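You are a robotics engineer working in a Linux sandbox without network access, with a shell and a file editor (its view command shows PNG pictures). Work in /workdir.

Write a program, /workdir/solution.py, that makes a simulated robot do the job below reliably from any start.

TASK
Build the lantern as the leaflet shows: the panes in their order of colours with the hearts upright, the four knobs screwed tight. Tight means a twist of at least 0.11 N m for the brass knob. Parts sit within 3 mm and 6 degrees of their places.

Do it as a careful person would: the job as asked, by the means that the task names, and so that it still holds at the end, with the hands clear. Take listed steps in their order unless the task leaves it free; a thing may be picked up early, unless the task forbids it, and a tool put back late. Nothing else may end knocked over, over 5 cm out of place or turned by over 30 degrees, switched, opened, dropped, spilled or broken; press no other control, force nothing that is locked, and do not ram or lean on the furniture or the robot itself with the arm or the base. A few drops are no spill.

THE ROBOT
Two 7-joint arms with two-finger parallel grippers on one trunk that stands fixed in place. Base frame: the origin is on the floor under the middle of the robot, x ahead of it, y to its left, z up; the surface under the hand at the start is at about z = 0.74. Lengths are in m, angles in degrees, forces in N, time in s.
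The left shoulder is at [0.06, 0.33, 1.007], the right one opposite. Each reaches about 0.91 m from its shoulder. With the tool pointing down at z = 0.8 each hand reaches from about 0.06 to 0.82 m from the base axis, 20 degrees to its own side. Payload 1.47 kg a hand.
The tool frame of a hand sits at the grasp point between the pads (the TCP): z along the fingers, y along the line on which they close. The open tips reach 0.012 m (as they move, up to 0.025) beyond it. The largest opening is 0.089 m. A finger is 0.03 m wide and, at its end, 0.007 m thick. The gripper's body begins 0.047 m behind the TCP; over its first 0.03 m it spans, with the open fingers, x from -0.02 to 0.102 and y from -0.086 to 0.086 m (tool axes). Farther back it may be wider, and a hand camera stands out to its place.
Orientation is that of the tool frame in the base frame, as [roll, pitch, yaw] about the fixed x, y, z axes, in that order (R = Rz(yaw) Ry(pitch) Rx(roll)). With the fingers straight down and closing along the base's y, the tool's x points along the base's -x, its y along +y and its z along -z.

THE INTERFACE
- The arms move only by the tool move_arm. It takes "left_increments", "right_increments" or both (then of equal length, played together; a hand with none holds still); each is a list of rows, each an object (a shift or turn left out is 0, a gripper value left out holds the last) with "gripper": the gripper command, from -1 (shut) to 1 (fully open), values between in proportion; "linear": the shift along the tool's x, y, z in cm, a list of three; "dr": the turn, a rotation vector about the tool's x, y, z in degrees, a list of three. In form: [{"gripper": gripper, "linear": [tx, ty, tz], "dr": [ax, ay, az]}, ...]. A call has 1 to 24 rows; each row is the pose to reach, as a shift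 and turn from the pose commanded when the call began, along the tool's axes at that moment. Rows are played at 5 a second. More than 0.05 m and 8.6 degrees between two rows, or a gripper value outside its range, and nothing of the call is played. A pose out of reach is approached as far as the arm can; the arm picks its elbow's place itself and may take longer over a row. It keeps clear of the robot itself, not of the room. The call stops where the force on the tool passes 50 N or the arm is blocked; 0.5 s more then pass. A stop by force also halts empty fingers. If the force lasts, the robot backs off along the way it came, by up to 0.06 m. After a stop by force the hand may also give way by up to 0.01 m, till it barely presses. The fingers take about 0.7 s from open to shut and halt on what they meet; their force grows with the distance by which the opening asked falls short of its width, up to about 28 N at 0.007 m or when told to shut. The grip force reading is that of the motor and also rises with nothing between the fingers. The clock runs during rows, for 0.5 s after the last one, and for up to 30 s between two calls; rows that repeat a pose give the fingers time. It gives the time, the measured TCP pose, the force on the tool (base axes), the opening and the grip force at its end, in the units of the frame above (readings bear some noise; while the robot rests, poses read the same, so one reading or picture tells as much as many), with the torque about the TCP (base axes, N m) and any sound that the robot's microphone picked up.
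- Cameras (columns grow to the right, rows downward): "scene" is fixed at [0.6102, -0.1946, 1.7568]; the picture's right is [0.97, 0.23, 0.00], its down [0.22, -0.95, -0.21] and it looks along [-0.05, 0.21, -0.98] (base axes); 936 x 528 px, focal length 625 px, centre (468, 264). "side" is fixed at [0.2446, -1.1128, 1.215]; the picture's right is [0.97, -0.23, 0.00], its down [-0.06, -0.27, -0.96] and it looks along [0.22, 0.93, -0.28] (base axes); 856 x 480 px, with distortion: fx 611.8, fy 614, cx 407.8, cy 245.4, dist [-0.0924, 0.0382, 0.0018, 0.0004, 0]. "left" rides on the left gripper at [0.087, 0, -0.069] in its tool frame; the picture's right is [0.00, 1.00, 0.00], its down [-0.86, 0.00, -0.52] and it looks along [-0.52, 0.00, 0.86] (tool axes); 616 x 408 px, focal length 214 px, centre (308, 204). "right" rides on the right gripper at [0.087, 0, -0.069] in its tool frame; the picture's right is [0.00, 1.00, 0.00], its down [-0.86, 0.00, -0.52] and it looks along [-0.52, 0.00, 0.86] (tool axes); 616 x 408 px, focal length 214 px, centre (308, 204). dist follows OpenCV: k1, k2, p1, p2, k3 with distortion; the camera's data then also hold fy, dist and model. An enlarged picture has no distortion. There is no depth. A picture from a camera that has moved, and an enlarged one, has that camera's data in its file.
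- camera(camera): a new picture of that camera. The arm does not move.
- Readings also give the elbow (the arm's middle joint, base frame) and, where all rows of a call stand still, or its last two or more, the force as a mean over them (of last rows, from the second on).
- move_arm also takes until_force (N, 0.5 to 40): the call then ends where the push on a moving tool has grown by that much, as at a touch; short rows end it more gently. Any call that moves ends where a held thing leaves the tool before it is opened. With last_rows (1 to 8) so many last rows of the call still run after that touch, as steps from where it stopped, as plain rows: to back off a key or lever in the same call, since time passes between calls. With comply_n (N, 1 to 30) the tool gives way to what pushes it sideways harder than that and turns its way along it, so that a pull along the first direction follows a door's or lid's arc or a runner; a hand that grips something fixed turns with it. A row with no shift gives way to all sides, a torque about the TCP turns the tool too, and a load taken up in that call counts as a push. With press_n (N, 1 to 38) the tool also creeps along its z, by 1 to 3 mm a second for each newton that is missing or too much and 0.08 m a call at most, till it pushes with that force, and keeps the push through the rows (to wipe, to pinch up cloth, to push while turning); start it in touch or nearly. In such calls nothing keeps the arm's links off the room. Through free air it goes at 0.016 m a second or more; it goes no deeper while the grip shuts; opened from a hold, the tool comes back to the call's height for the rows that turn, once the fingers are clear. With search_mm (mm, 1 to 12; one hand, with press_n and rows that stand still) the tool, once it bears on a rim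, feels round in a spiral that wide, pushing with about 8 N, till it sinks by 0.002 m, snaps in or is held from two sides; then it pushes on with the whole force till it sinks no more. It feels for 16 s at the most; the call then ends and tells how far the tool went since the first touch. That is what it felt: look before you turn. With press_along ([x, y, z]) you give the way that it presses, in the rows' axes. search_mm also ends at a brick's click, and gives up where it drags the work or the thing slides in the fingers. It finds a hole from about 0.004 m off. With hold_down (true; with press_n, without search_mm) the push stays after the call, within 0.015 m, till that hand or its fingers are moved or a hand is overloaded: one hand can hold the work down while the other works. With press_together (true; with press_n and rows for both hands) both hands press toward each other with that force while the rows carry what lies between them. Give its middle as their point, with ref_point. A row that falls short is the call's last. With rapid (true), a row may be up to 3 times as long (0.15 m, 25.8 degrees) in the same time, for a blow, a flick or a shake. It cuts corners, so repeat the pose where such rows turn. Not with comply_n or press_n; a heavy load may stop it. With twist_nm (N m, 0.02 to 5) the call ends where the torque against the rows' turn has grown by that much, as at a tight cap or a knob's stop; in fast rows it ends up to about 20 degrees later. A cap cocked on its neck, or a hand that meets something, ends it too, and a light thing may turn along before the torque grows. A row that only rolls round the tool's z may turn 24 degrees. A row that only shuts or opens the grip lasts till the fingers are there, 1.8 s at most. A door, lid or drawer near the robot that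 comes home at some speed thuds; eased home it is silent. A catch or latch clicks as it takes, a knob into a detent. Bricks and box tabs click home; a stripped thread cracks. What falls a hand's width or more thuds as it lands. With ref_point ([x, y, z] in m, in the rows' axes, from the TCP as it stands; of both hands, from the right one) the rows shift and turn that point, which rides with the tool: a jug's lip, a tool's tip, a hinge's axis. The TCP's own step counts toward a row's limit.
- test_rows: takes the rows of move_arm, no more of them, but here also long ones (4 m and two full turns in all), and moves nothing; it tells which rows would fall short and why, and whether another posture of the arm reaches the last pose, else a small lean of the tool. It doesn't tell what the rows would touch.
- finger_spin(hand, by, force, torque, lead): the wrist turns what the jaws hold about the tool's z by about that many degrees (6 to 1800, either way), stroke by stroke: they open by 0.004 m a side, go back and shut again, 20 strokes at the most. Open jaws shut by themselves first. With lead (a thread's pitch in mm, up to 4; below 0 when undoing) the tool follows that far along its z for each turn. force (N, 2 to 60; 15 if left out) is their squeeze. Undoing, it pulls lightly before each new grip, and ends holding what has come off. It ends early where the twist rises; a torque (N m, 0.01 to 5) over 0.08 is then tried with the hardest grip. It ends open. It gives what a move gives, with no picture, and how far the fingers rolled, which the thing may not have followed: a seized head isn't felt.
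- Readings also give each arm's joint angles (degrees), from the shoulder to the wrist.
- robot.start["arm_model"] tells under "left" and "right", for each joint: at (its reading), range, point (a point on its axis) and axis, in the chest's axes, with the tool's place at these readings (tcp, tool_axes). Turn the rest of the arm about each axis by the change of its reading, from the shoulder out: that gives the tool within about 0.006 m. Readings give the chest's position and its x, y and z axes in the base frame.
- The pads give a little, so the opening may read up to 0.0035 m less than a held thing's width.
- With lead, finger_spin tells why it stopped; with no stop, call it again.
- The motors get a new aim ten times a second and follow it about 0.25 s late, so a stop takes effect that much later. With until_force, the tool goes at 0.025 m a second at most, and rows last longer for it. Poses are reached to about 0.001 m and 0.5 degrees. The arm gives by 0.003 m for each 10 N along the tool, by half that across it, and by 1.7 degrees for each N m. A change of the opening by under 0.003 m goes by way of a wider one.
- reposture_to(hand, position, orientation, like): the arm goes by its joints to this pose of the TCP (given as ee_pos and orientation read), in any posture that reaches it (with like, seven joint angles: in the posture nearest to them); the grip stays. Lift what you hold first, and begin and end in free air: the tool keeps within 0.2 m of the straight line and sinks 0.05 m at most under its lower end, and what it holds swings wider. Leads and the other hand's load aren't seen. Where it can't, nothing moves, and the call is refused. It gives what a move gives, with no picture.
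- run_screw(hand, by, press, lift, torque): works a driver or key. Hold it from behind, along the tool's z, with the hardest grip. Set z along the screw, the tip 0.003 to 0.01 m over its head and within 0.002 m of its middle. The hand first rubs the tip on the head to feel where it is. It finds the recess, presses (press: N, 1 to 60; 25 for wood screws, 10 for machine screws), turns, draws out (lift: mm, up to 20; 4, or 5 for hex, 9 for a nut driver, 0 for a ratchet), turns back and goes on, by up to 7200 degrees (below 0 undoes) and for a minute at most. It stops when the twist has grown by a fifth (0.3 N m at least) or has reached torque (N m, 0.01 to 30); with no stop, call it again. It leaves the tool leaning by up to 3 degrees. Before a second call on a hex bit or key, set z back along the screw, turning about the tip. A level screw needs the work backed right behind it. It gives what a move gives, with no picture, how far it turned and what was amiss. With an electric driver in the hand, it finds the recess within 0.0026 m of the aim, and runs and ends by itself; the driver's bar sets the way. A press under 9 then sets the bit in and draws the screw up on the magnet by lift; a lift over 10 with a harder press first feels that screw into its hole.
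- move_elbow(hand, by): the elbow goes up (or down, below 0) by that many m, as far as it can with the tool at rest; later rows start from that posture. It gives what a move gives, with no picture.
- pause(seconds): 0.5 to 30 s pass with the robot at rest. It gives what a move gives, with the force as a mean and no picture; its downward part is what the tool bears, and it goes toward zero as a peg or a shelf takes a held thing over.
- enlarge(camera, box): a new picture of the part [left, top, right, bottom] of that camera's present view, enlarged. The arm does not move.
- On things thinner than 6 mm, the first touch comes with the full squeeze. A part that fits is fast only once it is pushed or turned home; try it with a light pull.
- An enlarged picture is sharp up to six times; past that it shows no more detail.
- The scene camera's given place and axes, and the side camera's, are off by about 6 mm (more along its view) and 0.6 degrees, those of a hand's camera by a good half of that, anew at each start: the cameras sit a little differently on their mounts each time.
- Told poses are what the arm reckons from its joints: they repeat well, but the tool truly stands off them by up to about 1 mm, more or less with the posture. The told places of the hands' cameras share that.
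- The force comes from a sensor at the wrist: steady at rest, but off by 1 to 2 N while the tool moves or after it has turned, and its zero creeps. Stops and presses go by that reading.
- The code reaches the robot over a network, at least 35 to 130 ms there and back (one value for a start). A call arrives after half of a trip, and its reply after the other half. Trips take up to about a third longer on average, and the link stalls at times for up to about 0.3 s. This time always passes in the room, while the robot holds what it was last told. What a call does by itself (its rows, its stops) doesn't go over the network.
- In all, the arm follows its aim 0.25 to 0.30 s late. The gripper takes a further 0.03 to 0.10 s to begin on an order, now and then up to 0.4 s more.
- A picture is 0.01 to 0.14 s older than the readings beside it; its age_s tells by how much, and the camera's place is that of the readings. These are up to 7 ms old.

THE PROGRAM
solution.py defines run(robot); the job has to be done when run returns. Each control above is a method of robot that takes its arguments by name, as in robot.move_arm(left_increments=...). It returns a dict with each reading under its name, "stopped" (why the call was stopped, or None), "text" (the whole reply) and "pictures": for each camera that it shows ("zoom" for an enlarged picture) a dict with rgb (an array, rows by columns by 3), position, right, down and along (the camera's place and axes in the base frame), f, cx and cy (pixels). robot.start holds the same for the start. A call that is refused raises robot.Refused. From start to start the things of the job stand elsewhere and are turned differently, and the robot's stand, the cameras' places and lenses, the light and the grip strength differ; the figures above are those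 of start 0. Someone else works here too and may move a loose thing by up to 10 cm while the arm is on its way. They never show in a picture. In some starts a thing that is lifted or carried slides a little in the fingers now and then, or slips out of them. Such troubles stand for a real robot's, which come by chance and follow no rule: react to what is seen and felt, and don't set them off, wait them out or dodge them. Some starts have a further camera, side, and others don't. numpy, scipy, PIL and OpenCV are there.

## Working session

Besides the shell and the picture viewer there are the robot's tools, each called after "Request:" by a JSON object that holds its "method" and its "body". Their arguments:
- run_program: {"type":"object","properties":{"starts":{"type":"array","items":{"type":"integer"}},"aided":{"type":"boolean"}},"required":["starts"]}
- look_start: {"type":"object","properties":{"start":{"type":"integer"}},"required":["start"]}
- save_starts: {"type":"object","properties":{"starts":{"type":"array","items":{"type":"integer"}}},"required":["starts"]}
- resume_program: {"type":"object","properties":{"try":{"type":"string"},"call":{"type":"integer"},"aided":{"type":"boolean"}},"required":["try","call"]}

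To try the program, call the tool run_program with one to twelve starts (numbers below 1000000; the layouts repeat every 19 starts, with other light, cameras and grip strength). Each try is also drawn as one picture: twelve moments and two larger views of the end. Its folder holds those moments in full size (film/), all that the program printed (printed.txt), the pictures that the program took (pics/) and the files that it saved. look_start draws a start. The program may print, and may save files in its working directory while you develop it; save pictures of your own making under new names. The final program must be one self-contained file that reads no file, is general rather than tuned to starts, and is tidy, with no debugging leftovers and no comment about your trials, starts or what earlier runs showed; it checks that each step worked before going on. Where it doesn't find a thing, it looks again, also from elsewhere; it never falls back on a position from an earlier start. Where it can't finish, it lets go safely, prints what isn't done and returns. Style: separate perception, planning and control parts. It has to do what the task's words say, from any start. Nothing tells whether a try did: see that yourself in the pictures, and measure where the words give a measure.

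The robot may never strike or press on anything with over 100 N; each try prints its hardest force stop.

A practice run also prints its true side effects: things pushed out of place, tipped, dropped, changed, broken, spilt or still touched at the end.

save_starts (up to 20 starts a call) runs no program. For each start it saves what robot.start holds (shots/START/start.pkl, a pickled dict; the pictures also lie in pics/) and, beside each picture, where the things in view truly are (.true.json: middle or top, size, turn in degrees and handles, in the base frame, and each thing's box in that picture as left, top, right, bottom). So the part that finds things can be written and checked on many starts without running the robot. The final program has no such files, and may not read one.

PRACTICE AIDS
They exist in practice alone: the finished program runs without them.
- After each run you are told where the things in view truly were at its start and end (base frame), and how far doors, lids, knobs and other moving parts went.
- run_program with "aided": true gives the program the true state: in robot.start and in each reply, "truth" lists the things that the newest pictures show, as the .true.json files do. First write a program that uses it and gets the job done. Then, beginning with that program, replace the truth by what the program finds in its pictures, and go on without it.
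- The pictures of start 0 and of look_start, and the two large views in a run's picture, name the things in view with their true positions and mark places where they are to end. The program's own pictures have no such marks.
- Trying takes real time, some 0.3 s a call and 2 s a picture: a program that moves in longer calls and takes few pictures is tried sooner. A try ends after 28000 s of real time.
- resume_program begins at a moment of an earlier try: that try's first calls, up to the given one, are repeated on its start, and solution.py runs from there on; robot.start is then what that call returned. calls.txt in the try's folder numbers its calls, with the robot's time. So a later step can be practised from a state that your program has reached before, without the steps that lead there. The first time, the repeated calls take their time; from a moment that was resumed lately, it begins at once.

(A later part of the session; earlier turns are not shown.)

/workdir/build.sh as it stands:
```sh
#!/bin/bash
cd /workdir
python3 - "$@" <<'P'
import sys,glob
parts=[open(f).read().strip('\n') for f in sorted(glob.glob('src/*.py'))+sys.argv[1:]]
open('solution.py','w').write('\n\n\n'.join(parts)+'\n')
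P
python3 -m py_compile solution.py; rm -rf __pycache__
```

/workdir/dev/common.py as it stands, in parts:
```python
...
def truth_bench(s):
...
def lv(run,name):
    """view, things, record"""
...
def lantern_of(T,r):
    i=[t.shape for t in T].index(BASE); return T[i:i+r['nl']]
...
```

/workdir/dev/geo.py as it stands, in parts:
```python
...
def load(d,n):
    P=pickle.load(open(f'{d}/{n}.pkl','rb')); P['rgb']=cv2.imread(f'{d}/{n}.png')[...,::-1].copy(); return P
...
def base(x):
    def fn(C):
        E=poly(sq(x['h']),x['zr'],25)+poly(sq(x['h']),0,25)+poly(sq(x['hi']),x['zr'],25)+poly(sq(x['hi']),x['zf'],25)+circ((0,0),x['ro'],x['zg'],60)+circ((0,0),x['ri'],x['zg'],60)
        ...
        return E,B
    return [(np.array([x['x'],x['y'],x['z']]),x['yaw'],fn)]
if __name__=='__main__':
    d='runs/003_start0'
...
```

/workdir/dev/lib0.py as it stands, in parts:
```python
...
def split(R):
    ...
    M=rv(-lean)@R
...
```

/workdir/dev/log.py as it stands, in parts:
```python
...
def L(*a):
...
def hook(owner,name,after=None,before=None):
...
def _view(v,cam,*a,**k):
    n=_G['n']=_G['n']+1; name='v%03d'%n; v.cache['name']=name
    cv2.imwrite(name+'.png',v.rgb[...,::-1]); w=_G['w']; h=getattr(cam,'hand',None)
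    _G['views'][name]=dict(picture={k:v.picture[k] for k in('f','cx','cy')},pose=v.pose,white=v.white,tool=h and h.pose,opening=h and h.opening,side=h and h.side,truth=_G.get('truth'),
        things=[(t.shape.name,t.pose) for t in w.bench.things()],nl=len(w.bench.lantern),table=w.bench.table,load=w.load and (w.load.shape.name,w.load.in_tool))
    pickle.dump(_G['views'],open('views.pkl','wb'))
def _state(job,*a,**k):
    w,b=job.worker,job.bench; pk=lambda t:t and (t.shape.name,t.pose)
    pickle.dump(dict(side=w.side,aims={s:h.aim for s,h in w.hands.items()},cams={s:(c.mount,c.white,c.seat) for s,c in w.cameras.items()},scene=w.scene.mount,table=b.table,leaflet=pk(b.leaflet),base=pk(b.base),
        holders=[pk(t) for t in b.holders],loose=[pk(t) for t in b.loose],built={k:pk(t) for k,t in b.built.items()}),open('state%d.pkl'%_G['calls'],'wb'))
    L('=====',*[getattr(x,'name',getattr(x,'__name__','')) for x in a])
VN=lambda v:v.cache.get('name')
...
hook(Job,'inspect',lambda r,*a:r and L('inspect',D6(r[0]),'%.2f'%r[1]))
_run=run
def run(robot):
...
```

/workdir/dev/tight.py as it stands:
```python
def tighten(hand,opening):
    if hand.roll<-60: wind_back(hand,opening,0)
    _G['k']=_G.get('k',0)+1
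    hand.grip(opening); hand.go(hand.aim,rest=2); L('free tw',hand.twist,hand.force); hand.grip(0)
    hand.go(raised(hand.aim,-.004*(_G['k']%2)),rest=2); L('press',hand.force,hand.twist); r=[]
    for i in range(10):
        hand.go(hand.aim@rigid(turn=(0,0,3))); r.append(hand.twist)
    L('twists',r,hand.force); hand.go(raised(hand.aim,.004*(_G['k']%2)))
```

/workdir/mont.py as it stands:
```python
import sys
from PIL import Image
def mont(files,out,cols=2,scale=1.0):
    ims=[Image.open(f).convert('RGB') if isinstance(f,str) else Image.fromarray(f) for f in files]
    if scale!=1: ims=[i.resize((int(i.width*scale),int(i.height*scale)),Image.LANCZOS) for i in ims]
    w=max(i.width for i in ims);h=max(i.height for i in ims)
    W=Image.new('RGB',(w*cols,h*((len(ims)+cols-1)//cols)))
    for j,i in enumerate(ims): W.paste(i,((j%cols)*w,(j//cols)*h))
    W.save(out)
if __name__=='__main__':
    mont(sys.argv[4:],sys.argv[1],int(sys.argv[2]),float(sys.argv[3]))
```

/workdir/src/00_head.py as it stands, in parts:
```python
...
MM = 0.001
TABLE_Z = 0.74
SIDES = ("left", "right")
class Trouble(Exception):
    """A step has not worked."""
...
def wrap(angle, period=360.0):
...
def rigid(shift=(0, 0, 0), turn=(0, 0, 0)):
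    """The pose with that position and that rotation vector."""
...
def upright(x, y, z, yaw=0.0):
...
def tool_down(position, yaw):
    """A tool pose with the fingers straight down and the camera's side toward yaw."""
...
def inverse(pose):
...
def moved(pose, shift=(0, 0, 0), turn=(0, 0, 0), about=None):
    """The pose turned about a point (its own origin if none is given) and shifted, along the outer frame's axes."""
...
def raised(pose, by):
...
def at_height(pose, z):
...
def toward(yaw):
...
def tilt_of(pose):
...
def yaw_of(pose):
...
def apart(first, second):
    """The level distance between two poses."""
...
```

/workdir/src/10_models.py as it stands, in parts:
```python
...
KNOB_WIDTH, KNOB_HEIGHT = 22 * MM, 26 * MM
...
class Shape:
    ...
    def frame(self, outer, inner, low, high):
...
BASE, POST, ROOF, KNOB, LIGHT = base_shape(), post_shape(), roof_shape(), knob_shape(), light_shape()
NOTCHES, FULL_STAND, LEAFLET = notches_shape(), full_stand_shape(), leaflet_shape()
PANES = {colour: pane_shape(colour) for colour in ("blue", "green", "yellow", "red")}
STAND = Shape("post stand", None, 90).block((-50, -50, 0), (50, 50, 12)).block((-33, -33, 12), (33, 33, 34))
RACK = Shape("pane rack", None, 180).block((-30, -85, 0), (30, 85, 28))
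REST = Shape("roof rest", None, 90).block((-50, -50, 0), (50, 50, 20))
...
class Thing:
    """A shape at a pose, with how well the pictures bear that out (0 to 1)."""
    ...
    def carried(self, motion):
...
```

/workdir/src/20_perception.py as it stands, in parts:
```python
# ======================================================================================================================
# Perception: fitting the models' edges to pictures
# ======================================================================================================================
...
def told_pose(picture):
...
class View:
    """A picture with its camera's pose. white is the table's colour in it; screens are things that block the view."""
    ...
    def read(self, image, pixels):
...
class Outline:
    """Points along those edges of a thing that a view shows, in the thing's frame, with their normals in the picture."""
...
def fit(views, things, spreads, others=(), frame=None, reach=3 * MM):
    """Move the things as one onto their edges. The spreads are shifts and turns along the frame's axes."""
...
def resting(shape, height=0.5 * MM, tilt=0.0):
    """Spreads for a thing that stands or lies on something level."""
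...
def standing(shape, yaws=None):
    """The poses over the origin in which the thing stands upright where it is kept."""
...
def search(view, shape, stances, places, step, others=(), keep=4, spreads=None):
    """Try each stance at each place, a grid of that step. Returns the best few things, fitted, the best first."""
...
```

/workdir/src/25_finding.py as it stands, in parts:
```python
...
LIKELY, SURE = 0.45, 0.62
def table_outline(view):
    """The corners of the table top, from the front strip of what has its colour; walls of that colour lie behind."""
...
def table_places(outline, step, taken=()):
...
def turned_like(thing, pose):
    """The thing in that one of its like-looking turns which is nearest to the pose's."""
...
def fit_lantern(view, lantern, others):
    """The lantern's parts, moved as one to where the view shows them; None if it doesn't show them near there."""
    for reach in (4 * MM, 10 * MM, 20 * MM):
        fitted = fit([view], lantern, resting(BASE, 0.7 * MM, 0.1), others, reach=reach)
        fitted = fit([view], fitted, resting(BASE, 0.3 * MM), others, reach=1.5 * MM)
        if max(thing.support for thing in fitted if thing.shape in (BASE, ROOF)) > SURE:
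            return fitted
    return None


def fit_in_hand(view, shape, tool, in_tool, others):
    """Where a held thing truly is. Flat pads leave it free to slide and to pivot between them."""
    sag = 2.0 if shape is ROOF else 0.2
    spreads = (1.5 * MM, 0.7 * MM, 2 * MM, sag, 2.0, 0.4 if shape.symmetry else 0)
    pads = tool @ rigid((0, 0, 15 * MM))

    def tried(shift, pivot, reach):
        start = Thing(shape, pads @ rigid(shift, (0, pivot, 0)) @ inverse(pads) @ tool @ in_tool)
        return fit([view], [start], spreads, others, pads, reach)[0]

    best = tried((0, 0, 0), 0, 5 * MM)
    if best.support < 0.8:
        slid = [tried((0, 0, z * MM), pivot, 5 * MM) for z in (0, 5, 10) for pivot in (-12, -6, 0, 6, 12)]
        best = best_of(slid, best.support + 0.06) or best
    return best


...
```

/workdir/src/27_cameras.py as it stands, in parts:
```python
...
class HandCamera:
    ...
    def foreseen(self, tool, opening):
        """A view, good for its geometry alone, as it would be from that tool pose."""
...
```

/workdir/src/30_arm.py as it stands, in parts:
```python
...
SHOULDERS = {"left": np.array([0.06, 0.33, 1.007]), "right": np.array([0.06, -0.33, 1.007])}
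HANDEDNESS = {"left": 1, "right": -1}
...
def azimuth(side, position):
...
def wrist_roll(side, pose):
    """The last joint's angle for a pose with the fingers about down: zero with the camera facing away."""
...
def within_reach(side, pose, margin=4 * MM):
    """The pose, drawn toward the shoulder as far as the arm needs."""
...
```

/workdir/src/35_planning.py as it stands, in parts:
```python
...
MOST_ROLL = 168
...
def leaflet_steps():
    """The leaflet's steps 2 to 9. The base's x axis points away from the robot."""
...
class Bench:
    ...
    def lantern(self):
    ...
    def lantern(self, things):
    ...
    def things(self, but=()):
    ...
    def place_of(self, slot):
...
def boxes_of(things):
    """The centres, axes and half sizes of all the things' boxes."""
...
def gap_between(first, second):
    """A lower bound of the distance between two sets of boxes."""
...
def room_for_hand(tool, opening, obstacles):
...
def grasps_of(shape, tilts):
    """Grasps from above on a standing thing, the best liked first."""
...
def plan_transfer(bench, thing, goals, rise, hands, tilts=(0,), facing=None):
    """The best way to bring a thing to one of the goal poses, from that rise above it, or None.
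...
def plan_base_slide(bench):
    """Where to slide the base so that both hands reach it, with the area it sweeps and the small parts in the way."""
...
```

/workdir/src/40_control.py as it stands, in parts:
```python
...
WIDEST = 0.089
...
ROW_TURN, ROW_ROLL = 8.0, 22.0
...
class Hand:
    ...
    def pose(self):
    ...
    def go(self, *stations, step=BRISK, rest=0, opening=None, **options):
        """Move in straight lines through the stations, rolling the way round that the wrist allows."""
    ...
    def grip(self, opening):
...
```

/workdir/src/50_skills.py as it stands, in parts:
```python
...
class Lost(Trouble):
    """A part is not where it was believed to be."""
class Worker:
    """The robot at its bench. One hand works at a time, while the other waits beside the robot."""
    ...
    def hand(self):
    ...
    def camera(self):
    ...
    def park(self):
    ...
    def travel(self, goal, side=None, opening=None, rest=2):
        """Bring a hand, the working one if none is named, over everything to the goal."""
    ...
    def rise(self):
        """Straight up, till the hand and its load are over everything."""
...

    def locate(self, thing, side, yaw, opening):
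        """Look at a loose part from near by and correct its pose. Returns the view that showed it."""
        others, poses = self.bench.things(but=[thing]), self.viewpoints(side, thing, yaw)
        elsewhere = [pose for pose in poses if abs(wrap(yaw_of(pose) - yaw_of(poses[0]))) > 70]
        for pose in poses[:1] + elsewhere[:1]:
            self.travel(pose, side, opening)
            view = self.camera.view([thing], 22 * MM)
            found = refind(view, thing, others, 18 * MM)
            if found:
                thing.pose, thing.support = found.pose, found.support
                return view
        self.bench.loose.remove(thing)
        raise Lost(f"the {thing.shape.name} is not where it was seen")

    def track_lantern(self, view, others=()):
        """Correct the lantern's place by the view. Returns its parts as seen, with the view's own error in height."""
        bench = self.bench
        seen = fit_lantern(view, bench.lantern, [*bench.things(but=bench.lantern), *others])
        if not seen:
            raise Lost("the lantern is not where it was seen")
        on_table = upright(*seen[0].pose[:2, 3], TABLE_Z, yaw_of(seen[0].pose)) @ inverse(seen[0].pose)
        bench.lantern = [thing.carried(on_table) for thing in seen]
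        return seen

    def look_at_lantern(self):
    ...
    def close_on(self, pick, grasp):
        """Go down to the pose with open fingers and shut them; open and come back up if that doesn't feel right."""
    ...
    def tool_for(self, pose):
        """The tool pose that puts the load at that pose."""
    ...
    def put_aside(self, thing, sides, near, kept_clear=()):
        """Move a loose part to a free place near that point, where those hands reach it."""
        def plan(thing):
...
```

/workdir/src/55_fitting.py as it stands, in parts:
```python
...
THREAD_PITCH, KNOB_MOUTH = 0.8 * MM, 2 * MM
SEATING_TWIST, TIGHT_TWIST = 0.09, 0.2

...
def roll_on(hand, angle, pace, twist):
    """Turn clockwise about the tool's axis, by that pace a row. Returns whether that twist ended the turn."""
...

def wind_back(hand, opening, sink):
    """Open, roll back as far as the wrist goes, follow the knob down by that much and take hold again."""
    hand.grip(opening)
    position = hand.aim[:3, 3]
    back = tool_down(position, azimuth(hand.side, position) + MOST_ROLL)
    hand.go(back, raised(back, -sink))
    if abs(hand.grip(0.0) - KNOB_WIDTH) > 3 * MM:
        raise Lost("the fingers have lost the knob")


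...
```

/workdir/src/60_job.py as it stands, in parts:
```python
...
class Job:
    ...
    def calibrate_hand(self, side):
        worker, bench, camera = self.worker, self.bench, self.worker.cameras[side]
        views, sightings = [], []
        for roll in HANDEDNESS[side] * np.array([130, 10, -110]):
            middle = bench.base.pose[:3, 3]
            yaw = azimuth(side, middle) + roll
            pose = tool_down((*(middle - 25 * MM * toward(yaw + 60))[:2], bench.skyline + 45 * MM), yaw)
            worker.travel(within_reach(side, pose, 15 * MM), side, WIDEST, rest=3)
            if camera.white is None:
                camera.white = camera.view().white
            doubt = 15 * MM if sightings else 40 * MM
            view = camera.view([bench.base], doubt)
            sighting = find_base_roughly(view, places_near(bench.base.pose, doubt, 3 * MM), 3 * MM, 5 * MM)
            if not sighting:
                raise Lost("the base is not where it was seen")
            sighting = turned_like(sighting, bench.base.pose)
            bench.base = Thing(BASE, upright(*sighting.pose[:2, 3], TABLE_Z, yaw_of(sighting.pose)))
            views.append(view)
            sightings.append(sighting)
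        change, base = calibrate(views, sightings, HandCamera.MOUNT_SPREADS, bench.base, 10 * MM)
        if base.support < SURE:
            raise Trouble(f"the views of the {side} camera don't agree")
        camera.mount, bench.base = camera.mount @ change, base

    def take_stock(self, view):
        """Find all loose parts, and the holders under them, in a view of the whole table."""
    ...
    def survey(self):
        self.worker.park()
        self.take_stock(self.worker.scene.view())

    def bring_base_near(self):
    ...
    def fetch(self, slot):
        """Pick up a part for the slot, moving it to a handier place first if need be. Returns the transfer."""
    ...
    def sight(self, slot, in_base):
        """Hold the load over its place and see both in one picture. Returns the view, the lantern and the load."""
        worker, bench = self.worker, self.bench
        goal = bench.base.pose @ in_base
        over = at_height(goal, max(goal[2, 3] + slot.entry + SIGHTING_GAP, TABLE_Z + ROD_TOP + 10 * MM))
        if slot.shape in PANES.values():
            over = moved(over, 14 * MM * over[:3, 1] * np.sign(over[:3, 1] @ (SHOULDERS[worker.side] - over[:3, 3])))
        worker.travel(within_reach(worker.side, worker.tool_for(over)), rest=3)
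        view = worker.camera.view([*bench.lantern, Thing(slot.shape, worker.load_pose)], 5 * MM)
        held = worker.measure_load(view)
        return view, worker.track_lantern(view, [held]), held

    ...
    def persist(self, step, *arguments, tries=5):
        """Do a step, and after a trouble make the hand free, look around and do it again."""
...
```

```bash
cd /workdir; cat > rep.py <<'E'
def rep(f,*pairs):
    import glob
    f=glob.glob(f'/workdir/src/{f}*')[0] if '/' not in f else f
    s=open(f).read()
    for a,b in zip(pairs[::2],pairs[1::2]):
        if isinstance(a,tuple):
            i=s.index(a[0]); j=s.index(a[1],i+1) if a[1] else len(s); s=s[:i]+b+s[j:]
        else:
            assert s.count(a)==1,(s.count(a),a); s=s.replace(a,b)
    open(f,'w').write(s)
E
python3 - <<'E'
from rep import rep
rep('25','''        if max(thing.support for thing in fitted if thing.shape in (BASE, ROOF)) > SURE:
''','''        lengths = np.array([Outline(view, thing, [*fitted, *others]).weights.sum() for thing in fitted])
        if lengths @ [thing.support for thing in fitted] > SURE * (lengths.sum() + 10):
''')
rep('60',('''        for roll in HANDEDNESS''','''            if camera.white is None'''),'''        for roll in HANDEDNESS[side] * np.array([125, 5, -115]):
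            outward = azimuth(side, bench.base.pose[:3, 3])
            position = at_height(moved(bench.base.pose, -45 * MM * toward(outward)), bench.skyline + 45 * MM)[:3, 3]
            worker.travel(within_reach(side, tool_down(position, outward + roll), 15 * MM), side, WIDEST, rest=3)
''',
('''        if slot.shape in PANES.values():
            over =''','''        view = worker.camera.view([*bench.lantern'''),'''        if slot.shape in PANES.values():
            over = moved(over, 14 * MM * over[:3, 1] * np.sign(over[:3, 1] @ (SHOULDERS[worker.side] - over[:3, 3])))
        tool = within_reach(worker.side, worker.tool_for(over))
        worker.travel(worker.beside(tool) if slot.shape is ROOF else tool, rest=3)
''')
rep('50','''    def locate(self''','''    def beside(self, tool):
        """A tool pose near the given one at which a wide load leaves the lantern in sight."""
        bench, obstacles = self.bench, boxes_of(self.bench.things())

        def merit(pose):
            held, view = Thing(self.load.shape, pose @ self.load.in_tool), self.camera.foreseen(pose, self.hand.opening)
            room = min(room_for_hand(pose, self.hand.opening, obstacles), gap_between(boxes_of([held]), obstacles))
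            seen = sum(Outline(view, part, [held, *bench.lantern]).share_seen
                       for part in bench.lantern if part.shape in (BASE, POST))
            return room > 10 * MM, seen

        return max((within_reach(self.side, moved(tool, 0.1 * toward(yaw))) for yaw in range(0, 360, 20)), key=merit)

    def locate(self''')
E
cat > mkresume.py <<'E'
"""mkresume.py RUN CALL [RUN CALL ...] -> dev/resume.py ; the state is chosen by the start's time"""
import sys,pickle,base64,glob,os
S={}
for run,call in zip(sys.argv[1::2],sys.argv[2::2]):
    s=pickle.load(open(f'runs/{run}/state{call}.pkl','rb')); s['call']=int(call)
    if run.startswith('010'):
        M=pickle.load(open('/tmp/M.pkl','rb'))[run]; s['cams']={k:(M[k],*v[1:]) for k,v in s['cams'].items()}
    t=[float(l.split()[1]) for l in open(f'runs/{run}/calls.txt') if l.split()[0]==call][0]; S[t]=s
open('dev/resume.py','w').write('''import base64
_S=pickle.loads(base64.b64decode(%r))
def _resume(job):
    w,b=job.worker,job.bench; s=_S[min(_S,key=lambda t:abs(t-w.link.readings['time']+1))]; _G['calls']+=s['call']
    ALL={x.name:x for x in [BASE,POST,ROOF,KNOB,LIGHT,LEAFLET,STAND,RACK,REST,*PANES.values()]}; up=lambda t:t and Thing(ALL[t[0]],t[1],1.)
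    w.side=s['side']; w.scene.mount=s['scene']; b.table=s['table']; b.leaflet=up(s['leaflet']); b.base=up(s['base'])
    b.holders=[up(t) for t in s['holders']]; b.loose=[up(t) for t in s['loose']]; b.built={k:up(t) for k,t in s['built'].items()}
    for k in SIDES: w.hands[k].aim=s['aims'][k]; c=w.cameras[k]; c.mount,c.white,c.seat=s['cams'][k]
    for k,v in s.get('job',{}).items(): setattr(job,k,v)
Job.prepare=_resume
'''%base64.b64encode(pickle.dumps(S)))
E
python3 - <<'E'
from rep import rep
rep('60','''    def build(self):
        for side''','''    def prepare(self):
        for side''','''        self.persist(self.bring_base_near)
''','''        self.persist(self.bring_base_near)

    def build(self):
        self.prepare()
''')
E
cat > /tmp/t.py <<'E'
exec(open('/workdir/dev/common.py').read())
rng=np.random.default_rng(0)
def sc(v,F,O):
    l=np.array([Outline(v,t,[*F,*O]).weights.sum() for t in F]); return l@[t.support for t in F]/(l.sum()+10)
for run,ns in(('010_start3',(14,27,35,44,48,51)),('010_start17',(16,28,37))):
    for n in ns:
        v,T,r=lv(run,n); Ln=lantern_of(T,r); O=[t for t in T if t not in Ln]
        if r['load']: O.append(Thing(ALL[r['load'][0]],r['tool']@r['load'][1]))
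        out=[]
        for d in (0,.008,.015,.03,.05,.09):
            m=upright(*(d*toward(yaw_of(Ln[0].pose)+rng.choice([0,90,45,200]))))
            F=fit([v],[t.carried(m) for t in Ln],resting(BASE,.7*MM,.1),O,reach=10*MM);F=fit([v],F,resting(BASE,.3*MM),O,reach=1.5*MM)
            out.append('%.2f(%.0f)'%(sc(v,F,O),apart(F[0].pose,Ln[0].pose)*1000))
        print(run,n,out)
E
python3 /tmp/t.py; python3 mkresume.py 010_start3 276; ./build.sh dev/log.py dev/tight.py dev/resume.py
```

```text
010_start3 14 ['0.87(1)', '0.87(1)', '0.87(1)', '0.28(39)', '0.28(43)', '0.06(90)']
010_start3 27 ['0.90(0)', '0.90(0)', '0.44(12)', '0.16(38)', '0.13(53)', '0.06(84)']
010_start3 35 ['0.87(0)', '0.87(0)', '0.22(14)', '0.07(28)', '0.06(50)', '0.03(94)']
010_start3 44 ['0.75(0)', '0.43(5)', '0.28(13)', '0.04(29)', '0.02(52)', '0.33(90)']
010_start3 48 ['0.73(1)', '0.73(1)', '0.19(8)', '0.15(21)', '0.05(49)', '0.11(83)']
010_start3 51 ['0.59(0)', '0.59(0)', '0.30(20)', '0.00(27)', '0.17(46)', '0.00(89)']
010_start17 16 ['0.93(1)', '0.92(1)', '0.63(5)', '0.24(36)', '0.21(43)', '0.08(90)']
010_start17 28 ['0.86(0)', '0.39(6)', '0.36(7)', '0.11(27)', '0.10(48)', '0.08(86)']
010_start17 37 ['0.92(1)', '0.92(1)', '0.46(12)', '0.29(32)', '0.30(47)', '0.12(89)']
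```

Request:
{"method": "resume_program", "body": {"try": "010_start3", "call": 276, "aided": true}}

```text
start 3: the program ran to its end; ended at 1225 s after 333 calls; force stops 0; side effects: none; picture: runs/011_start3/film.png
truly, at the start (base frame, m): lantern base middle [0.595, 0.024, 0.806], turned -90.0 degrees; grooved post middle [0.553, 0.217, 0.802], turned -79.0 degrees; grooved post middle [0.565, 0.158, 0.802], turned 11.0 degrees; grooved post middle [0.612, 0.229, 0.802], turned -79.0 degrees; grooved post middle [0.624, 0.17, 0.802], turned -169.0 degrees; red pane middle [0.61, -0.142, 0.799], turned -93.0 degrees; yellow pane middle [0.52, -0.137, 0.799], turned -93.0 degrees; blue pane middle [0.655, -0.145, 0.799], turned -93.0 degrees; green pane middle [0.565, -0.14, 0.799], turned -93.0 degrees; battery tea light middle [0.458, 0.166, 0.759], turned 118.0 degrees; roof frame middle [0.54, 0.346, 0.764], turned -69.0 degrees; brass knob middle [0.637, -0.07, 0.753], turned 141.0 degrees; brass knob middle [0.468, -0.175, 0.753], turned -54.0 degrees; brass knob middle [0.47, -0.023, 0.753], turned 100.0 degrees; brass knob middle [0.617, -0.285, 0.753], turned 74.0 degrees; roof rest middle [0.54, 0.346, 0.75], turned -69.0 degrees
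truly, at the end (base frame, m): lantern base middle [0.571, 0.02, 0.806], turned -93.0 degrees; grooved post middle [0.523, -0.022, 0.808], turned -3.0 degrees; grooved post middle [0.529, 0.067, 0.808], turned -97.0 degrees; grooved post middle [0.619, 0.062, 0.808], turned 178.0 degrees; grooved post middle [0.613, -0.027, 0.808], turned 88.0 degrees; red pane middle [0.526, 0.022, 0.807], turned -94.0 degrees; yellow pane middle [0.568, -0.024, 0.807], turned -4.0 degrees; blue pane middle [0.616, 0.017, 0.807], turned -94.0 degrees; green pane middle [0.574, 0.064, 0.807], turned -3.0 degrees; battery tea light middle [0.572, 0.019, 0.777], turned 115.0 degrees; roof frame middle [0.571, 0.02, 0.862], turned -94.0 degrees; brass knob middle [0.523, -0.022, 0.879], turned -13.0 degrees; brass knob middle [0.619, 0.062, 0.879], turned 41.0 degrees; brass knob middle [0.529, 0.068, 0.879], turned 179.0 degrees; brass knob middle [0.613, -0.028, 0.879], turned 38.0 degrees; roof rest middle [0.54, 0.346, 0.75], turned -69.0 degrees
```

```bash
cd /workdir; grep -v "  settle" runs/011_start3/log.txt | cut -c1-170 | head -75; grep -A2 "free tw" runs/011_start3/log.txt | tail -7; head -3 runs/011_start3/calls.txt
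```

```text
 541 #278 ===== install roof frame
 551 #285 refind v001 roof frame [539.9 346.5 759.8|0.0 -0.1 20.9] 1.00 [ 0.5  0.1 -0.2]
 559 #289   feel False off [ 0.1 -0.   0. ] F [-0.1 -0.1  0.4] w 46.4
 562 #291 took left roof frame [539.9 346.4 760.2|0.1 0.4 20.9] 1.00 cost 2.2 w 30.7 j3 4
 569 #294 inhand v003 d [-0.5  0.3 -0.1] [-0.1 -0.  -0. ] 0.94
 569 #294 lantern v003 [-0.33 0.23 0.10|0.09 -0.02 -0.11] 0.89 0.78 0.00 0.66 0.42 0.00 0.43 0.69 1.00 1.00
 576 #296   feel False off [ 0.2 -0.4  0. ] F [-0.2 -0.1 -0.5] w 30.7
 576 #297   feel False off [-0.3 -0.1 -0. ] F [ 0.2  0.  -0.5] w 30.7
 579 #298   feel True off [ 0.4 -0.4  2.7] F [-0.2  0.1  0.3] w 30.7
 581 #301 lantern v004 [0.42 0.19 -0.10|0.15 0.03 -0.02] 0.67 0.40 0.50 0.00 0.11 0.00 0.00 0.00 0.00 0.00 0.95
 581 #301 inspect [-0.01 -0.03 -0.02|-0.04 0.01 -0.05] 0.95
 581 #301 ===== install back left knob
 585 #303 refind v005 knob [468.4 -174.9 739.6|-0.1 0.1 -0.0] 0.86 [-0.1  0.4 -0.4]
 593 #307   feel False off [-0.6  0.1 -0.1] F [-0.1  0.1  0. ] w 37.9
 596 #309 took left knob [468.4 -175.0 740.1|0.1 -0.1 -0.0] 0.86 cost 1.0 w 21.6 j3 24
 602 #312 inhand v007 d [ 0.1  0.2 -0.2] [-0.   0.4 -0. ] 0.67
 602 #312 lantern v007 [-0.12 0.10 -0.27|0.14 0.03 0.01] 0.75 0.46 0.49 0.00 0.16 0.00 0.00 0.00 0.00 0.00 0.97
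 610 #316   feel True off [0.  0.3 3.4] F [ 0.5  0.1 -0.1] w 21.6
 617 #318 roll False 338 -> j7 -146 z 899.4 F [0.9 0.3 1.2] tw -0.04
 639 #326 roll False 337 -> j7 -145 z 898.7 F [2.3 2.  0.9] tw -0.03
 651 #330 roll False 337 -> j7 -146 z 897.9 F [0.4 0.4 1. ] tw -0.04
 664 #334 roll False 337 -> j7 -145 z 897.2 F [0.3 0.2 0.9] tw -0.01
 677 #338 roll False 337 -> j7 -146 z 896.5 F [0.6 0.7 1.1] tw -0.04
 691 #342 roll False 337 -> j7 -146 z 895.8 F [2.1 1.9 0.9] tw -0.03
 701 #346 STOP stopped in row 8 (left hand): the torque grew by the amount asked; the commanded pose is now the measured one
 701 #346 roll True 337 -> j7 46 z 895.4 F [ 0.5  1.4 -1.4] tw 0.0
 704 #348 free tw 0.05 [-0.9 -0.7 -1.5]
 706 #350 press [-3.2  1.3  4.5] 0.04
 714 #360 twists [0.1, 0.11, 0.11, 0.12, 0.13, 0.15, 0.15, 0.15, 0.18, 0.18] [-0.7  0.   2.8]
 717 #364 lantern v008 [-0.12 0.41 -0.51|0.10 -0.04 0.09] 0.70 0.78 0.68 0.26 0.02 0.00 0.00 0.00 0.00 0.00 0.96 1.00
 717 #364 inspect [0.21 -0.04 -0.17|-0.03 0.04 0.00] 0.99
 717 #364 ===== install back right knob
 728 #371 refind v009 knob [617.5 -284.4 739.8|0.2 -0.1 -0.0] 0.90 [-0.8  0.2 -0.2]
 738 #377   feel False off [ 0.5 -0.   0.5] F [ 0.1 -0.3  0.1] w 37.9
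 741 #379 took right knob [617.2 -284.4 739.7|0.1 0.4 -0.0] 0.90 cost 0.7 w 21.6 j3 2
 754 #383 inhand v011 d [ 0.5 -0.1 -0.1] [ 0.   0.1 -0. ] 0.73
 754 #383 lantern v011 [-0.49 -0.17 -0.25|0.03 -0.04 0.16] 0.19 0.32 0.00 0.00 0.00 0.45 0.00 0.00 0.00 0.00 0.99 0.86
 759 #385   feel True off [ 0.4 -0.5  3.5] F [ 0.1 -0.1  0.2] w 21.6
 764 #387 roll False 318 -> j7 -148 z 899.7 F [ 2.5 -2.1  2.5] tw -0.01
 784 #395 roll False 318 -> j7 -148 z 899.0 F [ 1.  -3.4  0.1] tw 0.01
 794 #399 roll False 318 -> j7 -147 z 897.8 F [ 0.2 -3.9  0.2] tw 0.01
 806 #403 roll False 318 -> j7 -147 z 897.8 F [ 1.  -3.8  0.8] tw -0.02
 817 #407 roll False 317 -> j7 -147 z 896.7 F [ 2.1 -3.2  0.3] tw 0.02
 827 #411 roll False 318 -> j7 -148 z 897.1 F [ 0.4 -3.9  0.1] tw 0.02
 838 #415 STOP stopped in row 14 (right hand): the torque grew by the amount asked; the commanded pose is now the measured one
 838 #415 roll True 318 -> j7 -94 z 895.1 F [ 2.1 -2.1  0.1] tw -0.08
 846 #420 free tw 0.0 [ 0.2  0.1 -0.2]
 849 #422 press [ 0.7 -2.5  0.1] -0.01
 857 #432 twists [0.09, 0.09, 0.12, 0.13, 0.12, 0.14, 0.17, 0.2, 0.16, 0.18] [-1.8 -3.7  1.1]
 860 #436 lantern v012 [0.19 -0.99 0.01|-0.06 0.01 -0.83] 0.14 0.14 0.00 0.00 0.00 0.73 0.00 0.00 0.00 0.00 0.99 0.88 0.96
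 860 #436 inspect [-0.21 -0.53 -0.06|0.01 0.04 0.00] 0.99
 860 #436 ===== install front right knob
 870 #439 refind v013 knob [636.7 -69.8 739.8|0.2 0.1 0.0] 0.95 [-0.6 -0.4 -0.2]
 879 #443   feel False off [-0.5  0.2  0.3] F [-0.1  0.1  0.1] w 38.4
 882 #445 took right knob [637.1 -69.9 740.2|0.4 -0.1 0.0] 0.95 cost 4.8 w 22.1 j3 6
 888 #447 inhand v015 d [-1.  -0.   1.3] [0.  1.5 0. ] 0.76
 893 #450   feel False off [ 0.  -0.1  0.4] F [ 0.   0.  -0.2] w 22.1
 896 #451   feel True off [0.  0.3 2.7] F [ 0.3 -0.1  0.3] w 22.1
 903 #455 refind v016 knob [639.7 -241.3 739.8|0.2 0.1 -105.0] 0.91 [-0.3 -1.3 -0.2]
 910 #459   feel False off [-0.4  0.4 -0.5] F [ 0.2 -0.1 -0.1] w 37.6
 913 #461 took right knob [639.7 -241.7 739.9|-0.3 0.1 -105.0] 0.91 cost 0.7 w 21.6 j3 3
 923 #464 inhand v018 d [-0.4  0.1  1. ] [-0.   0.5 -0. ] 0.86
 923 #464 lantern v018 [0.33 0.76 0.10|-0.04 0.01 -0.09] 0.86 0.00 0.15 0.94 0.57 0.00 0.00 0.00 0.00 0.00 0.91 0.00 0.00
 928 #466   feel True off [ 0.3 -0.6  2.2] F [ 0.5 -0.2  0.3] w 21.6
 934 #468 roll False 321 -> j7 -152 z 898.8 F [ 0.4 -1.4 -0.1] tw -0.01
 954 #476 roll False 321 -> j7 -152 z 898.5 F [ 0.2 -1.   0.3] tw -0.01
 968 #480 roll False 322 -> j7 -152 z 897.6 F [ 0.9 -0.4 -1.7] tw -0.02
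 981 #484 roll False 322 -> j7 -152 z 896.9 F [ 1.1 -0.2 -2. ] tw -0.02
 993 #488 roll False 321 -> j7 -152 z 896.4 F [-0.2 -1.   0.3] tw -0.02
1005 #492 roll False 322 -> j7 -152 z 895.6 F [ 0.8 -0.2 -1.9] tw -0.01
1015 #496 STOP stopped in row 13 (right hand): the torque grew by the amount asked; the commanded pose is now the measured one
1015 #496 roll True 322 -> j7 -71 z 895.1 F [ 0.1 -2.4  0.6] tw -0.04
1028 #502 free tw 0.0 [ 0.1 -0.2 -0.2]
1030 #504 press [-2.6 -3.2  7.2] 0.01
1038 #514 twists [0.07, 0.09, 0.09, 0.1, 0.12, 0.12, 0.14, 0.16, 0.21, 0.17] [-1.2 -3.5  7.2]
1028 #502 free tw 0.0 [ 0.1 -0.2 -0.2]
1030 #504 press [-2.6 -3.2  7.2] 0.01
1038 #514 twists [0.07, 0.09, 0.09, 0.1, 0.12, 0.12, 0.14, 0.16, 0.21, 0.17] [-1.2 -3.5  7.2]
--
1202 #590 free tw 0.0 [-0.1 -0.1  0.2]
1204 #592 press [-1.2  2.4  0.1] 0.02
1213 #602 twists [0.1, 0.12, 0.12, 0.13, 0.14, 0.14, 0.22, 0.17, 0.19, 0.2] [-0.8  2.4  0.2]
1 0.1 s camera
2 0.2 s camera
3 6.2 s reposture_to
```

View /workdir/runs/011_start3/film.png

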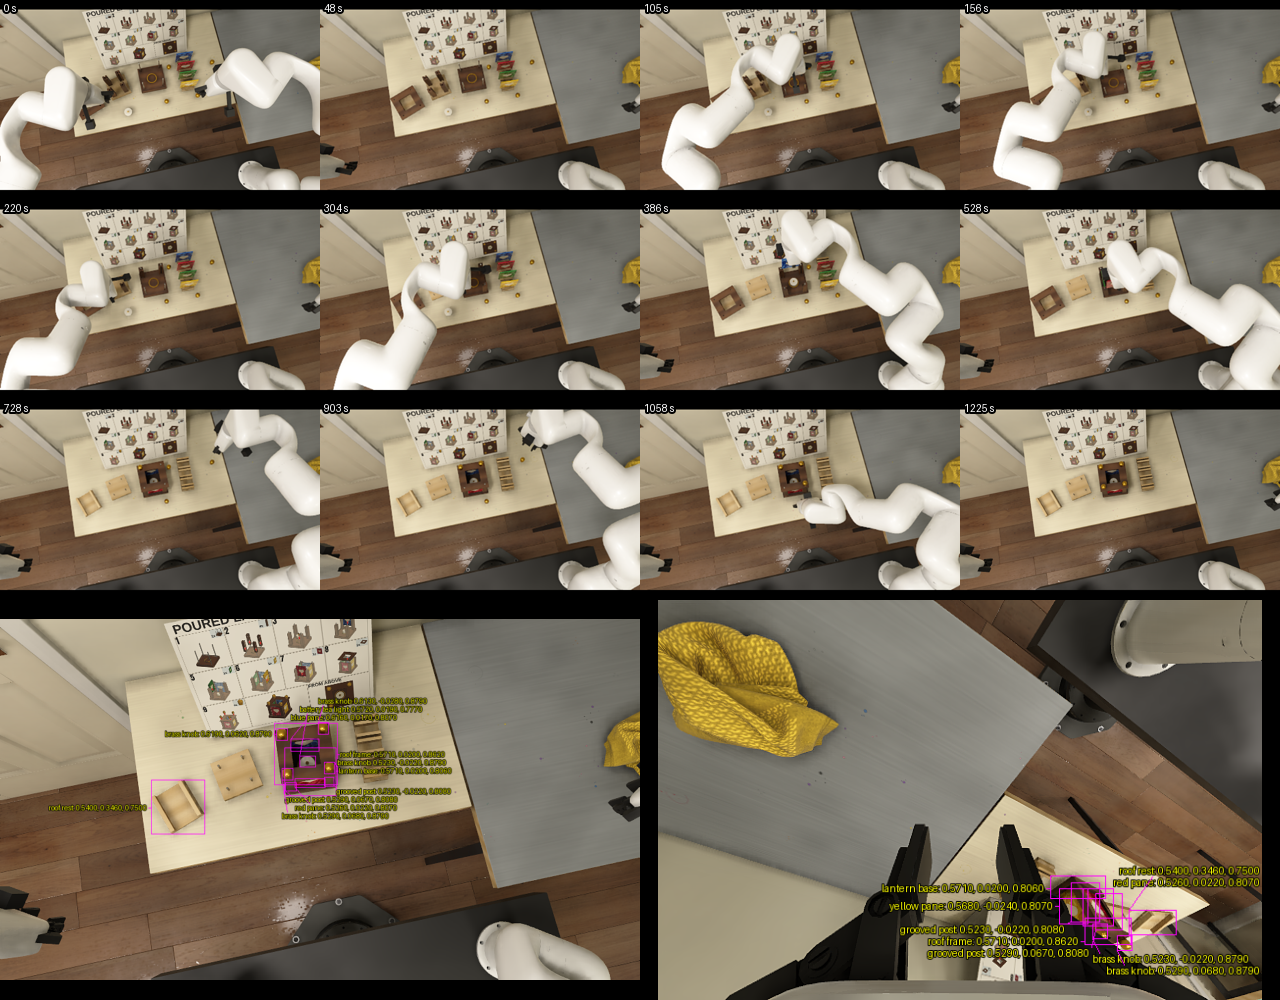

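```bash
cd /workdir; cat > /tmp/t.py <<'E'
exec(open('/workdir/dev/common.py').read())
for run in('010_start3','011_start3'):
    V=pickle.load(open(f'runs/{run}/views.pkl','rb')); last=None
    for k,r in V.items():
        if not r['truth']: continue
        o=[(t['name'][:4],t['yaw']) for t in r['truth'] if t['name']=='lantern base' or (t['name']=='grooved post' and np.hypot(t['centre'][0]-.527,t['centre'][1]-.066)<.01)]
        if o!=last and len(o)==2: print(run,k,o); last=o
print(r['truth'][0])
print({k:type(v) for k,v in list(pickle.load(open('dev/tables.pkl','rb')).items())[:2]}, list(pickle.load(open('dev/tables.pkl','rb')).values())[0])
E
python3 /tmp/t.py
```

```text
010_start3 v027 [('lant', -90.0), ('groo', -91.0)]
010_start3 v028 [('lant', -90.0), ('groo', -90.0)]
010_start3 v040 [('lant', -90.0), ('groo', -94.0)]
011_start3 v001 [('lant', -90.0), ('groo', -94.0)]
011_start3 v012 [('lant', -91.0), ('groo', -95.0)]
011_start3 v019 [('lant', -92.0), ('groo', -96.0)]
011_start3 v026 [('lant', -93.0), ('groo', -97.0)]
{'name': 'lantern base', 'centre': [0.571, 0.02, 0.806], 'size': [0.122, 0.122, 0.133], 'yaw': -93.0, 'tilt': 0, 'foot_top_z': [0.74, 0.873]}
{0: <class 'numpy.ndarray'>, 1: <class 'numpy.ndarray'>} [[ 0.51 -0.03 -0.86  0.74]
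 [ 0.02  1.   -0.02  0.04]
 [ 0.86 -0.    0.51  0.75]
 [ 0.    0.    0.    1.  ]]
```

```bash
cd /workdir; cat > dev/plansim.py <<'E'
exec(open('/workdir/dev/common.py').read())
LF=pickle.load(open('dev/tables.pkl','rb'))
class FH:
    roll=0
def full_bench(s):
    b=truth_bench(s); b.leaflet=Thing(LEAFLET,LF[s]); P=pickle.load(open(f'shots/{s}/start.pkl','rb'))['pictures']['scene']
    b.table=table_outline(View(P,told_pose(P))); return b
def fake(s):
    w=Worker.__new__(Worker); w.bench=b=full_bench(s); w.hands={k:FH() for k in SIDES}; w.side='left'; w.load=None
    j=Job.__new__(Job); j.worker=w; j.bench=b; j.steps=leaflet_steps(); j.out=[]
    def take(thing,plan):
        t=plan(thing); w.side=t.side; b.loose.remove(thing); w.sh=thing.shape
        j.out.append('%s%s%.0f%s'%(thing.shape.name[0],t.side[0].upper(),t.cost,'/%.0f'%(180-tilt_of(t.pick)) if tilt_of(t.pick)<178 else '')); return t
    def set_down(pose):
        t=Thing(w.sh,pose,1.); b.loose.append(t); j.out.append('>'); return t
    w.take=take; w.set_down=set_down; return j
if __name__=='__main__':
  for s in range(19):
    j=fake(s); b=j.bench; w=j.worker; t0=time.time(); p0=b.base.pose
    try:
        for _ in range(4):
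            sl=plan_base_slide(b)
            if not sl.in_the_way: break
            th=sl.in_the_way[0]; w.put_aside(th,['left' if th.shape is LIGHT else 'right'],th.middle,[sl.swept])
        tr=plan_transfer(b,b.base,[b.base.pose],.1,w.readiness)
        j.out.append('slide%s %s %.0f'%((sl.goal-p0)[:2,3]*1000,tr and tr.side,yaw_of(sl.goal)-yaw_of(p0))); b.base=Thing(BASE,sl.goal)
        for st in j.steps:
            j.fetch(st); b.built[st.name]=Thing(st.shape,b.place_of(st))
    except Trouble as e: j.out.append('FAIL '+str(e))
    print(s,' '.join(j.out),'%.0fs'%(time.time()-t0))
E
python3 dev/plansim.py
```

```text
0 slide[-35.   0.] left 0 pL1 pL1 pL1 pL1 tL5 bR4 gR2 yR1 rR1 rL4 kR3 kR1 kR1 kR4/20 > kR1 4s
1 tL0 > slide[-85. -25.] left 0 pL1 pL1 pL1 pL1 tL2 bR4 gR2 yR1 rR1 rL4 kR3 kR1 kR1 kR3 3s
2 slide[-20. -15.] left 0 pL1 pL1 pL1 pL1 tL1 bL3 gL2 yL1 rL1 rL2 kL1 kR3 kR1 kR4 2s
3 slide[-30.   0.] left 0 pL1 pL1 pL1 pL1 tL1 bR4 gR2 yR1 rR1 rL4 kL1 kR3 kR5/20 > kR1 kR5/20 > kR1 3s
4 slide[-25. -30.] left 0 pL1 pL1 pL1 pL1 tL2 bR4 gR2 yR1 rR1 rL4 kL1 kR3 kR5/20 > kR1 kR5/20 > kR1 3s
5 kL0 > slide[-110.   10.] left 0 pL1 pL1 pL1 pL1 tL1 bR4 gR2 yR1 rR1 rL4 kL1 kL1 kR3 kR1 2s
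6 kL0 > slide[-55. -25.] left 0 pL1 pL1 pL1 pL1 tL1 bR4 gR2 yR1 rR1 rL4 kL1 kR3 kR1 kR2 2s
7 tL0 > slide[-105.   25.] left 0 pL1 pL1 pL1 pL1 tL1 bL3 gL2 yL1 rL1 rL2 kR3 kR1 kR3 kR4/20 > kR1 3s
8 slide[-35.  35.] left 0 pL1 pL1 pL1 pL1 tL1 bR4 gR2 yR1 rR1 rL4 kR3 kR1 kR1 kR1 1s
9 slide[-25. -10.] left 0 pL1 pL1 pL1 pL1 tL2 bL2 gL2 yL1 rL1 rL2 kL2 kR3 kR1 kR4/20 > kR1 3s
10 slide[0. 0.] left 0 pL1 pL1 pL1 pL1 tL1 bR4 gR2 yR1 rR1 rL4 kL1 kL1 kR3 kR6 2s
11 tL1 > slide[-95.  15.] left 0 pL1 pL1 pL1 pL1 tL2 bR6 gR2 yR1 rR1 rL4 kL1 kR3 kR1 kR1 2s
12 tL0 > slide[-155.  -70.] left 0 pL1 pL1 pL1 pL1 tL1 bL1 gL2 yL1 rL1 rL2 kL1 kL1 kL1 kR3 2s
13 slide[0. 0.] left 0 pL1 pL1 pL1 pL1 tL2 bR4 gR2 yR1 rR1 rL4 kL1 kR3 kR1 kR1 2s
14 slide[-30. -15.] left 0 pL1 pL1 pL1 pL1 tL2 bR4 gR2 yR1 rR1 rL4 kL2 kR3 kR1 kR4/20 > kR1 3s
15 kR5 > slide[-25. -20.] right 0 pL3 pL1 pL1 pL1 tL2 bL2 gL2 yL1 rL1 rL2 kL1 kR3 kR1 kR5/20 > kR1 4s
16 slide[0. 0.] left 0 pL1 pL1 pL1 pL1 tL2 bR4 gR2 yR1 rR1 rL4 kR3 kR1 kR7/20 > kR1 kR3/10 > kR1 3s
17 slide[0. 0.] left 0 pL1 pL1 pL1 pL1 tL1 bR4 gR2 yR1 rR1 rL4 kL1 kR3 kR1 kR1 2s
18 tL1 > slide[-100.  -15.] left 0 pL1 pL1 pL1 pL1 tL1 bR3 gR2 yR1 rR1 rL4 kL1 kR3 kR2 kR5/20 > kR1 3s
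```

```bash
cd /workdir; python3 - <<'E'
from rep import rep
rep('55',('def wind_back',None),'''def wind_back(hand, opening, sink, by=360):
    """Open, roll back by that angle or as far as the wrist goes, follow the knob down and take hold again.

    Returns the twist that the sensor reads with the fingers open.
    """
    hand.grip(opening)
    position = hand.aim[:3, 3]
    back = tool_down(position, azimuth(hand.side, position) + min(wrist_roll(hand.side, hand.aim) + by, MOST_ROLL))
    hand.go(back, raised(back, -sink), rest=2)
    idle_twist = hand.twist
    if abs(hand.grip(0.0) - KNOB_WIDTH) > 3 * MM:
        raise Lost("the fingers have lost the knob")
    return idle_twist


def screw_down(hand, opening):
    """Turn the held knob, stroke by stroke, till it meets the roof frame."""
    for _ in range(12):
        wind_back(hand, opening, 0.9 * THREAD_PITCH)
        if roll_on(hand, hand.roll + MOST_ROLL, ROW_ROLL, SEATING_TWIST):
            return
    raise Trouble("the knob turns without getting tight")


def tighten(hand, opening):
    """Turn the seated knob on in small steps till two readings in a row show it tight with a margin."""
    idle_twist, twists = wind_back(hand, opening, 0.0, 360 if hand.roll < 0 else 0), [0.0]
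    while hand.roll > TIGHTENING_STEP - MOST_ROLL and len(twists) < 20:
        hand.go(hand.aim @ rigid(turn=(0, 0, TIGHTENING_STEP)), rest=2)
        twists.append(hand.twist - idle_twist)
        if min(twists[-2:]) > TIGHT_TWIST:
            return twists
    raise Trouble("the knob turns without getting tight")
''','SEATING_TWIST, TIGHT_TWIST = 0.09, 0.2','SEATING_TWIST, TIGHT_TWIST, TIGHTENING_STEP = 0.09, 0.165, 7')
rep('60','''        self.take_stock(self.worker.scene.view())
''','''        view = self.worker.scene.view()
        self.bench.lantern = find_lantern(view, self.bench.lantern, table_places(self.bench.table, 5 * MM))
        self.take_stock(view)
''')
rep('25','''def fit_in_hand(''','''def find_lantern(view, lantern, places):
    """The lantern's parts, wherever on the table they now stand."""
    fitted = fit_lantern(view, lantern, [])
    if not fitted:
        top = [thing for thing in lantern if thing.shape in (BASE, ROOF)][-1]
        stances = [at_height(stance, top.pose[2, 3]) for stance in standing(top.shape)]
        for option in search(view, top.shape, stances, places, 5 * MM, keep=6):
            motion = turned_like(option, top.pose).pose @ inverse(top.pose)
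            fitted = fitted or fit_lantern(view, [thing.carried(motion) for thing in lantern], [])
    return on_table(fitted) if fitted else lantern


def on_table(lantern):
    """The lantern's parts without the view's error in height and tilt."""
    base = lantern[0].pose
    return [thing.carried(upright(*base[:2, 3], TABLE_Z, yaw_of(base)) @ inverse(base)) for thing in lantern]


def fit_in_hand(''')
rep('50',('        on_table = upright','        return seen'),'        bench.lantern = on_table(seen)\n')
rep('dev/log.py','''_run=run''','''hook(_g,'tighten',lambda r,*a:L('twists',np.round(np.array(r)*100)))
def _posts(r,w,*a):
    v,Ln=r
    if not any(t.shape is ROOF for t in Ln): L('posts',*['%.1f/%.2f'%(wrap(yaw_of(q.pose)-yaw_of(p.pose)),q.support) for p in Ln if p.shape is POST for q in fit([v],[p],(.6*MM,.6*MM,0,.4,.4,5),[t for t in Ln if t is not p],raised(p.pose,.1),2*MM)],
        'true',*[wrap(t['yaw']-b['yaw'],90) for p in Ln if p.shape is POST for t in _G.get('truth') or [] if t['name']=='grooved post' and np.hypot(*(t['centre'][:2]-p.pose[:2,3]))<.01 for b in _G['truth'] if b['name']=='lantern base'])
hook(Worker,'look_at_lantern',_posts)
_run=run''','''    L('=====',*[getattr(x,'name',getattr(x,'__name__','')) for x in a])''','''    L('=====',*[getattr(x,'name',getattr(x,'__name__','')) for x in a])''',"cv2.imwrite(name+'.png',v.rgb[...,::-1])","cv2.imwrite(name+'.png',v.rgb[...,::-1])")
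E
cat > dev/tight.py <<'E'
def _build(job):
    job.prepare(); w=job.worker; b=job.bench
    for slot in job.steps: job.persist(job.install,slot,tries=3)
    if int(b.base.pose[0,3]*1e5)%2:
        for slot in job.steps[-3:]:
            g=grasps_of(KNOB,(0,))[0]; p=(b.place_of(slot)@g.pose)[:3,3]; pick=tool_down(p,azimuth('right',p)+100)
            w.travel(raised(pick,.035),'right',g.opening); w.look_at_lantern(); p=(b.place_of(slot)@g.pose)[:3,3]; pick=tool_down(p,azimuth('right',p)+100)
            h=w.hand; z=h.twist; w.close_on(pick,g); r=[]; last=slot is job.steps[-1]
            for i in range(22 if last else 3): h.go(h.aim@rigid(turn=(0,0,7 if last else 1.5)),rest=2); r.append(round(100*(h.twist-z)))
            L('retest',r); h.grip(g.opening); w.rise()
    w.park()
Job.build=_build
E
./build.sh dev/log.py dev/tight.py
```

```text
(no output)
```

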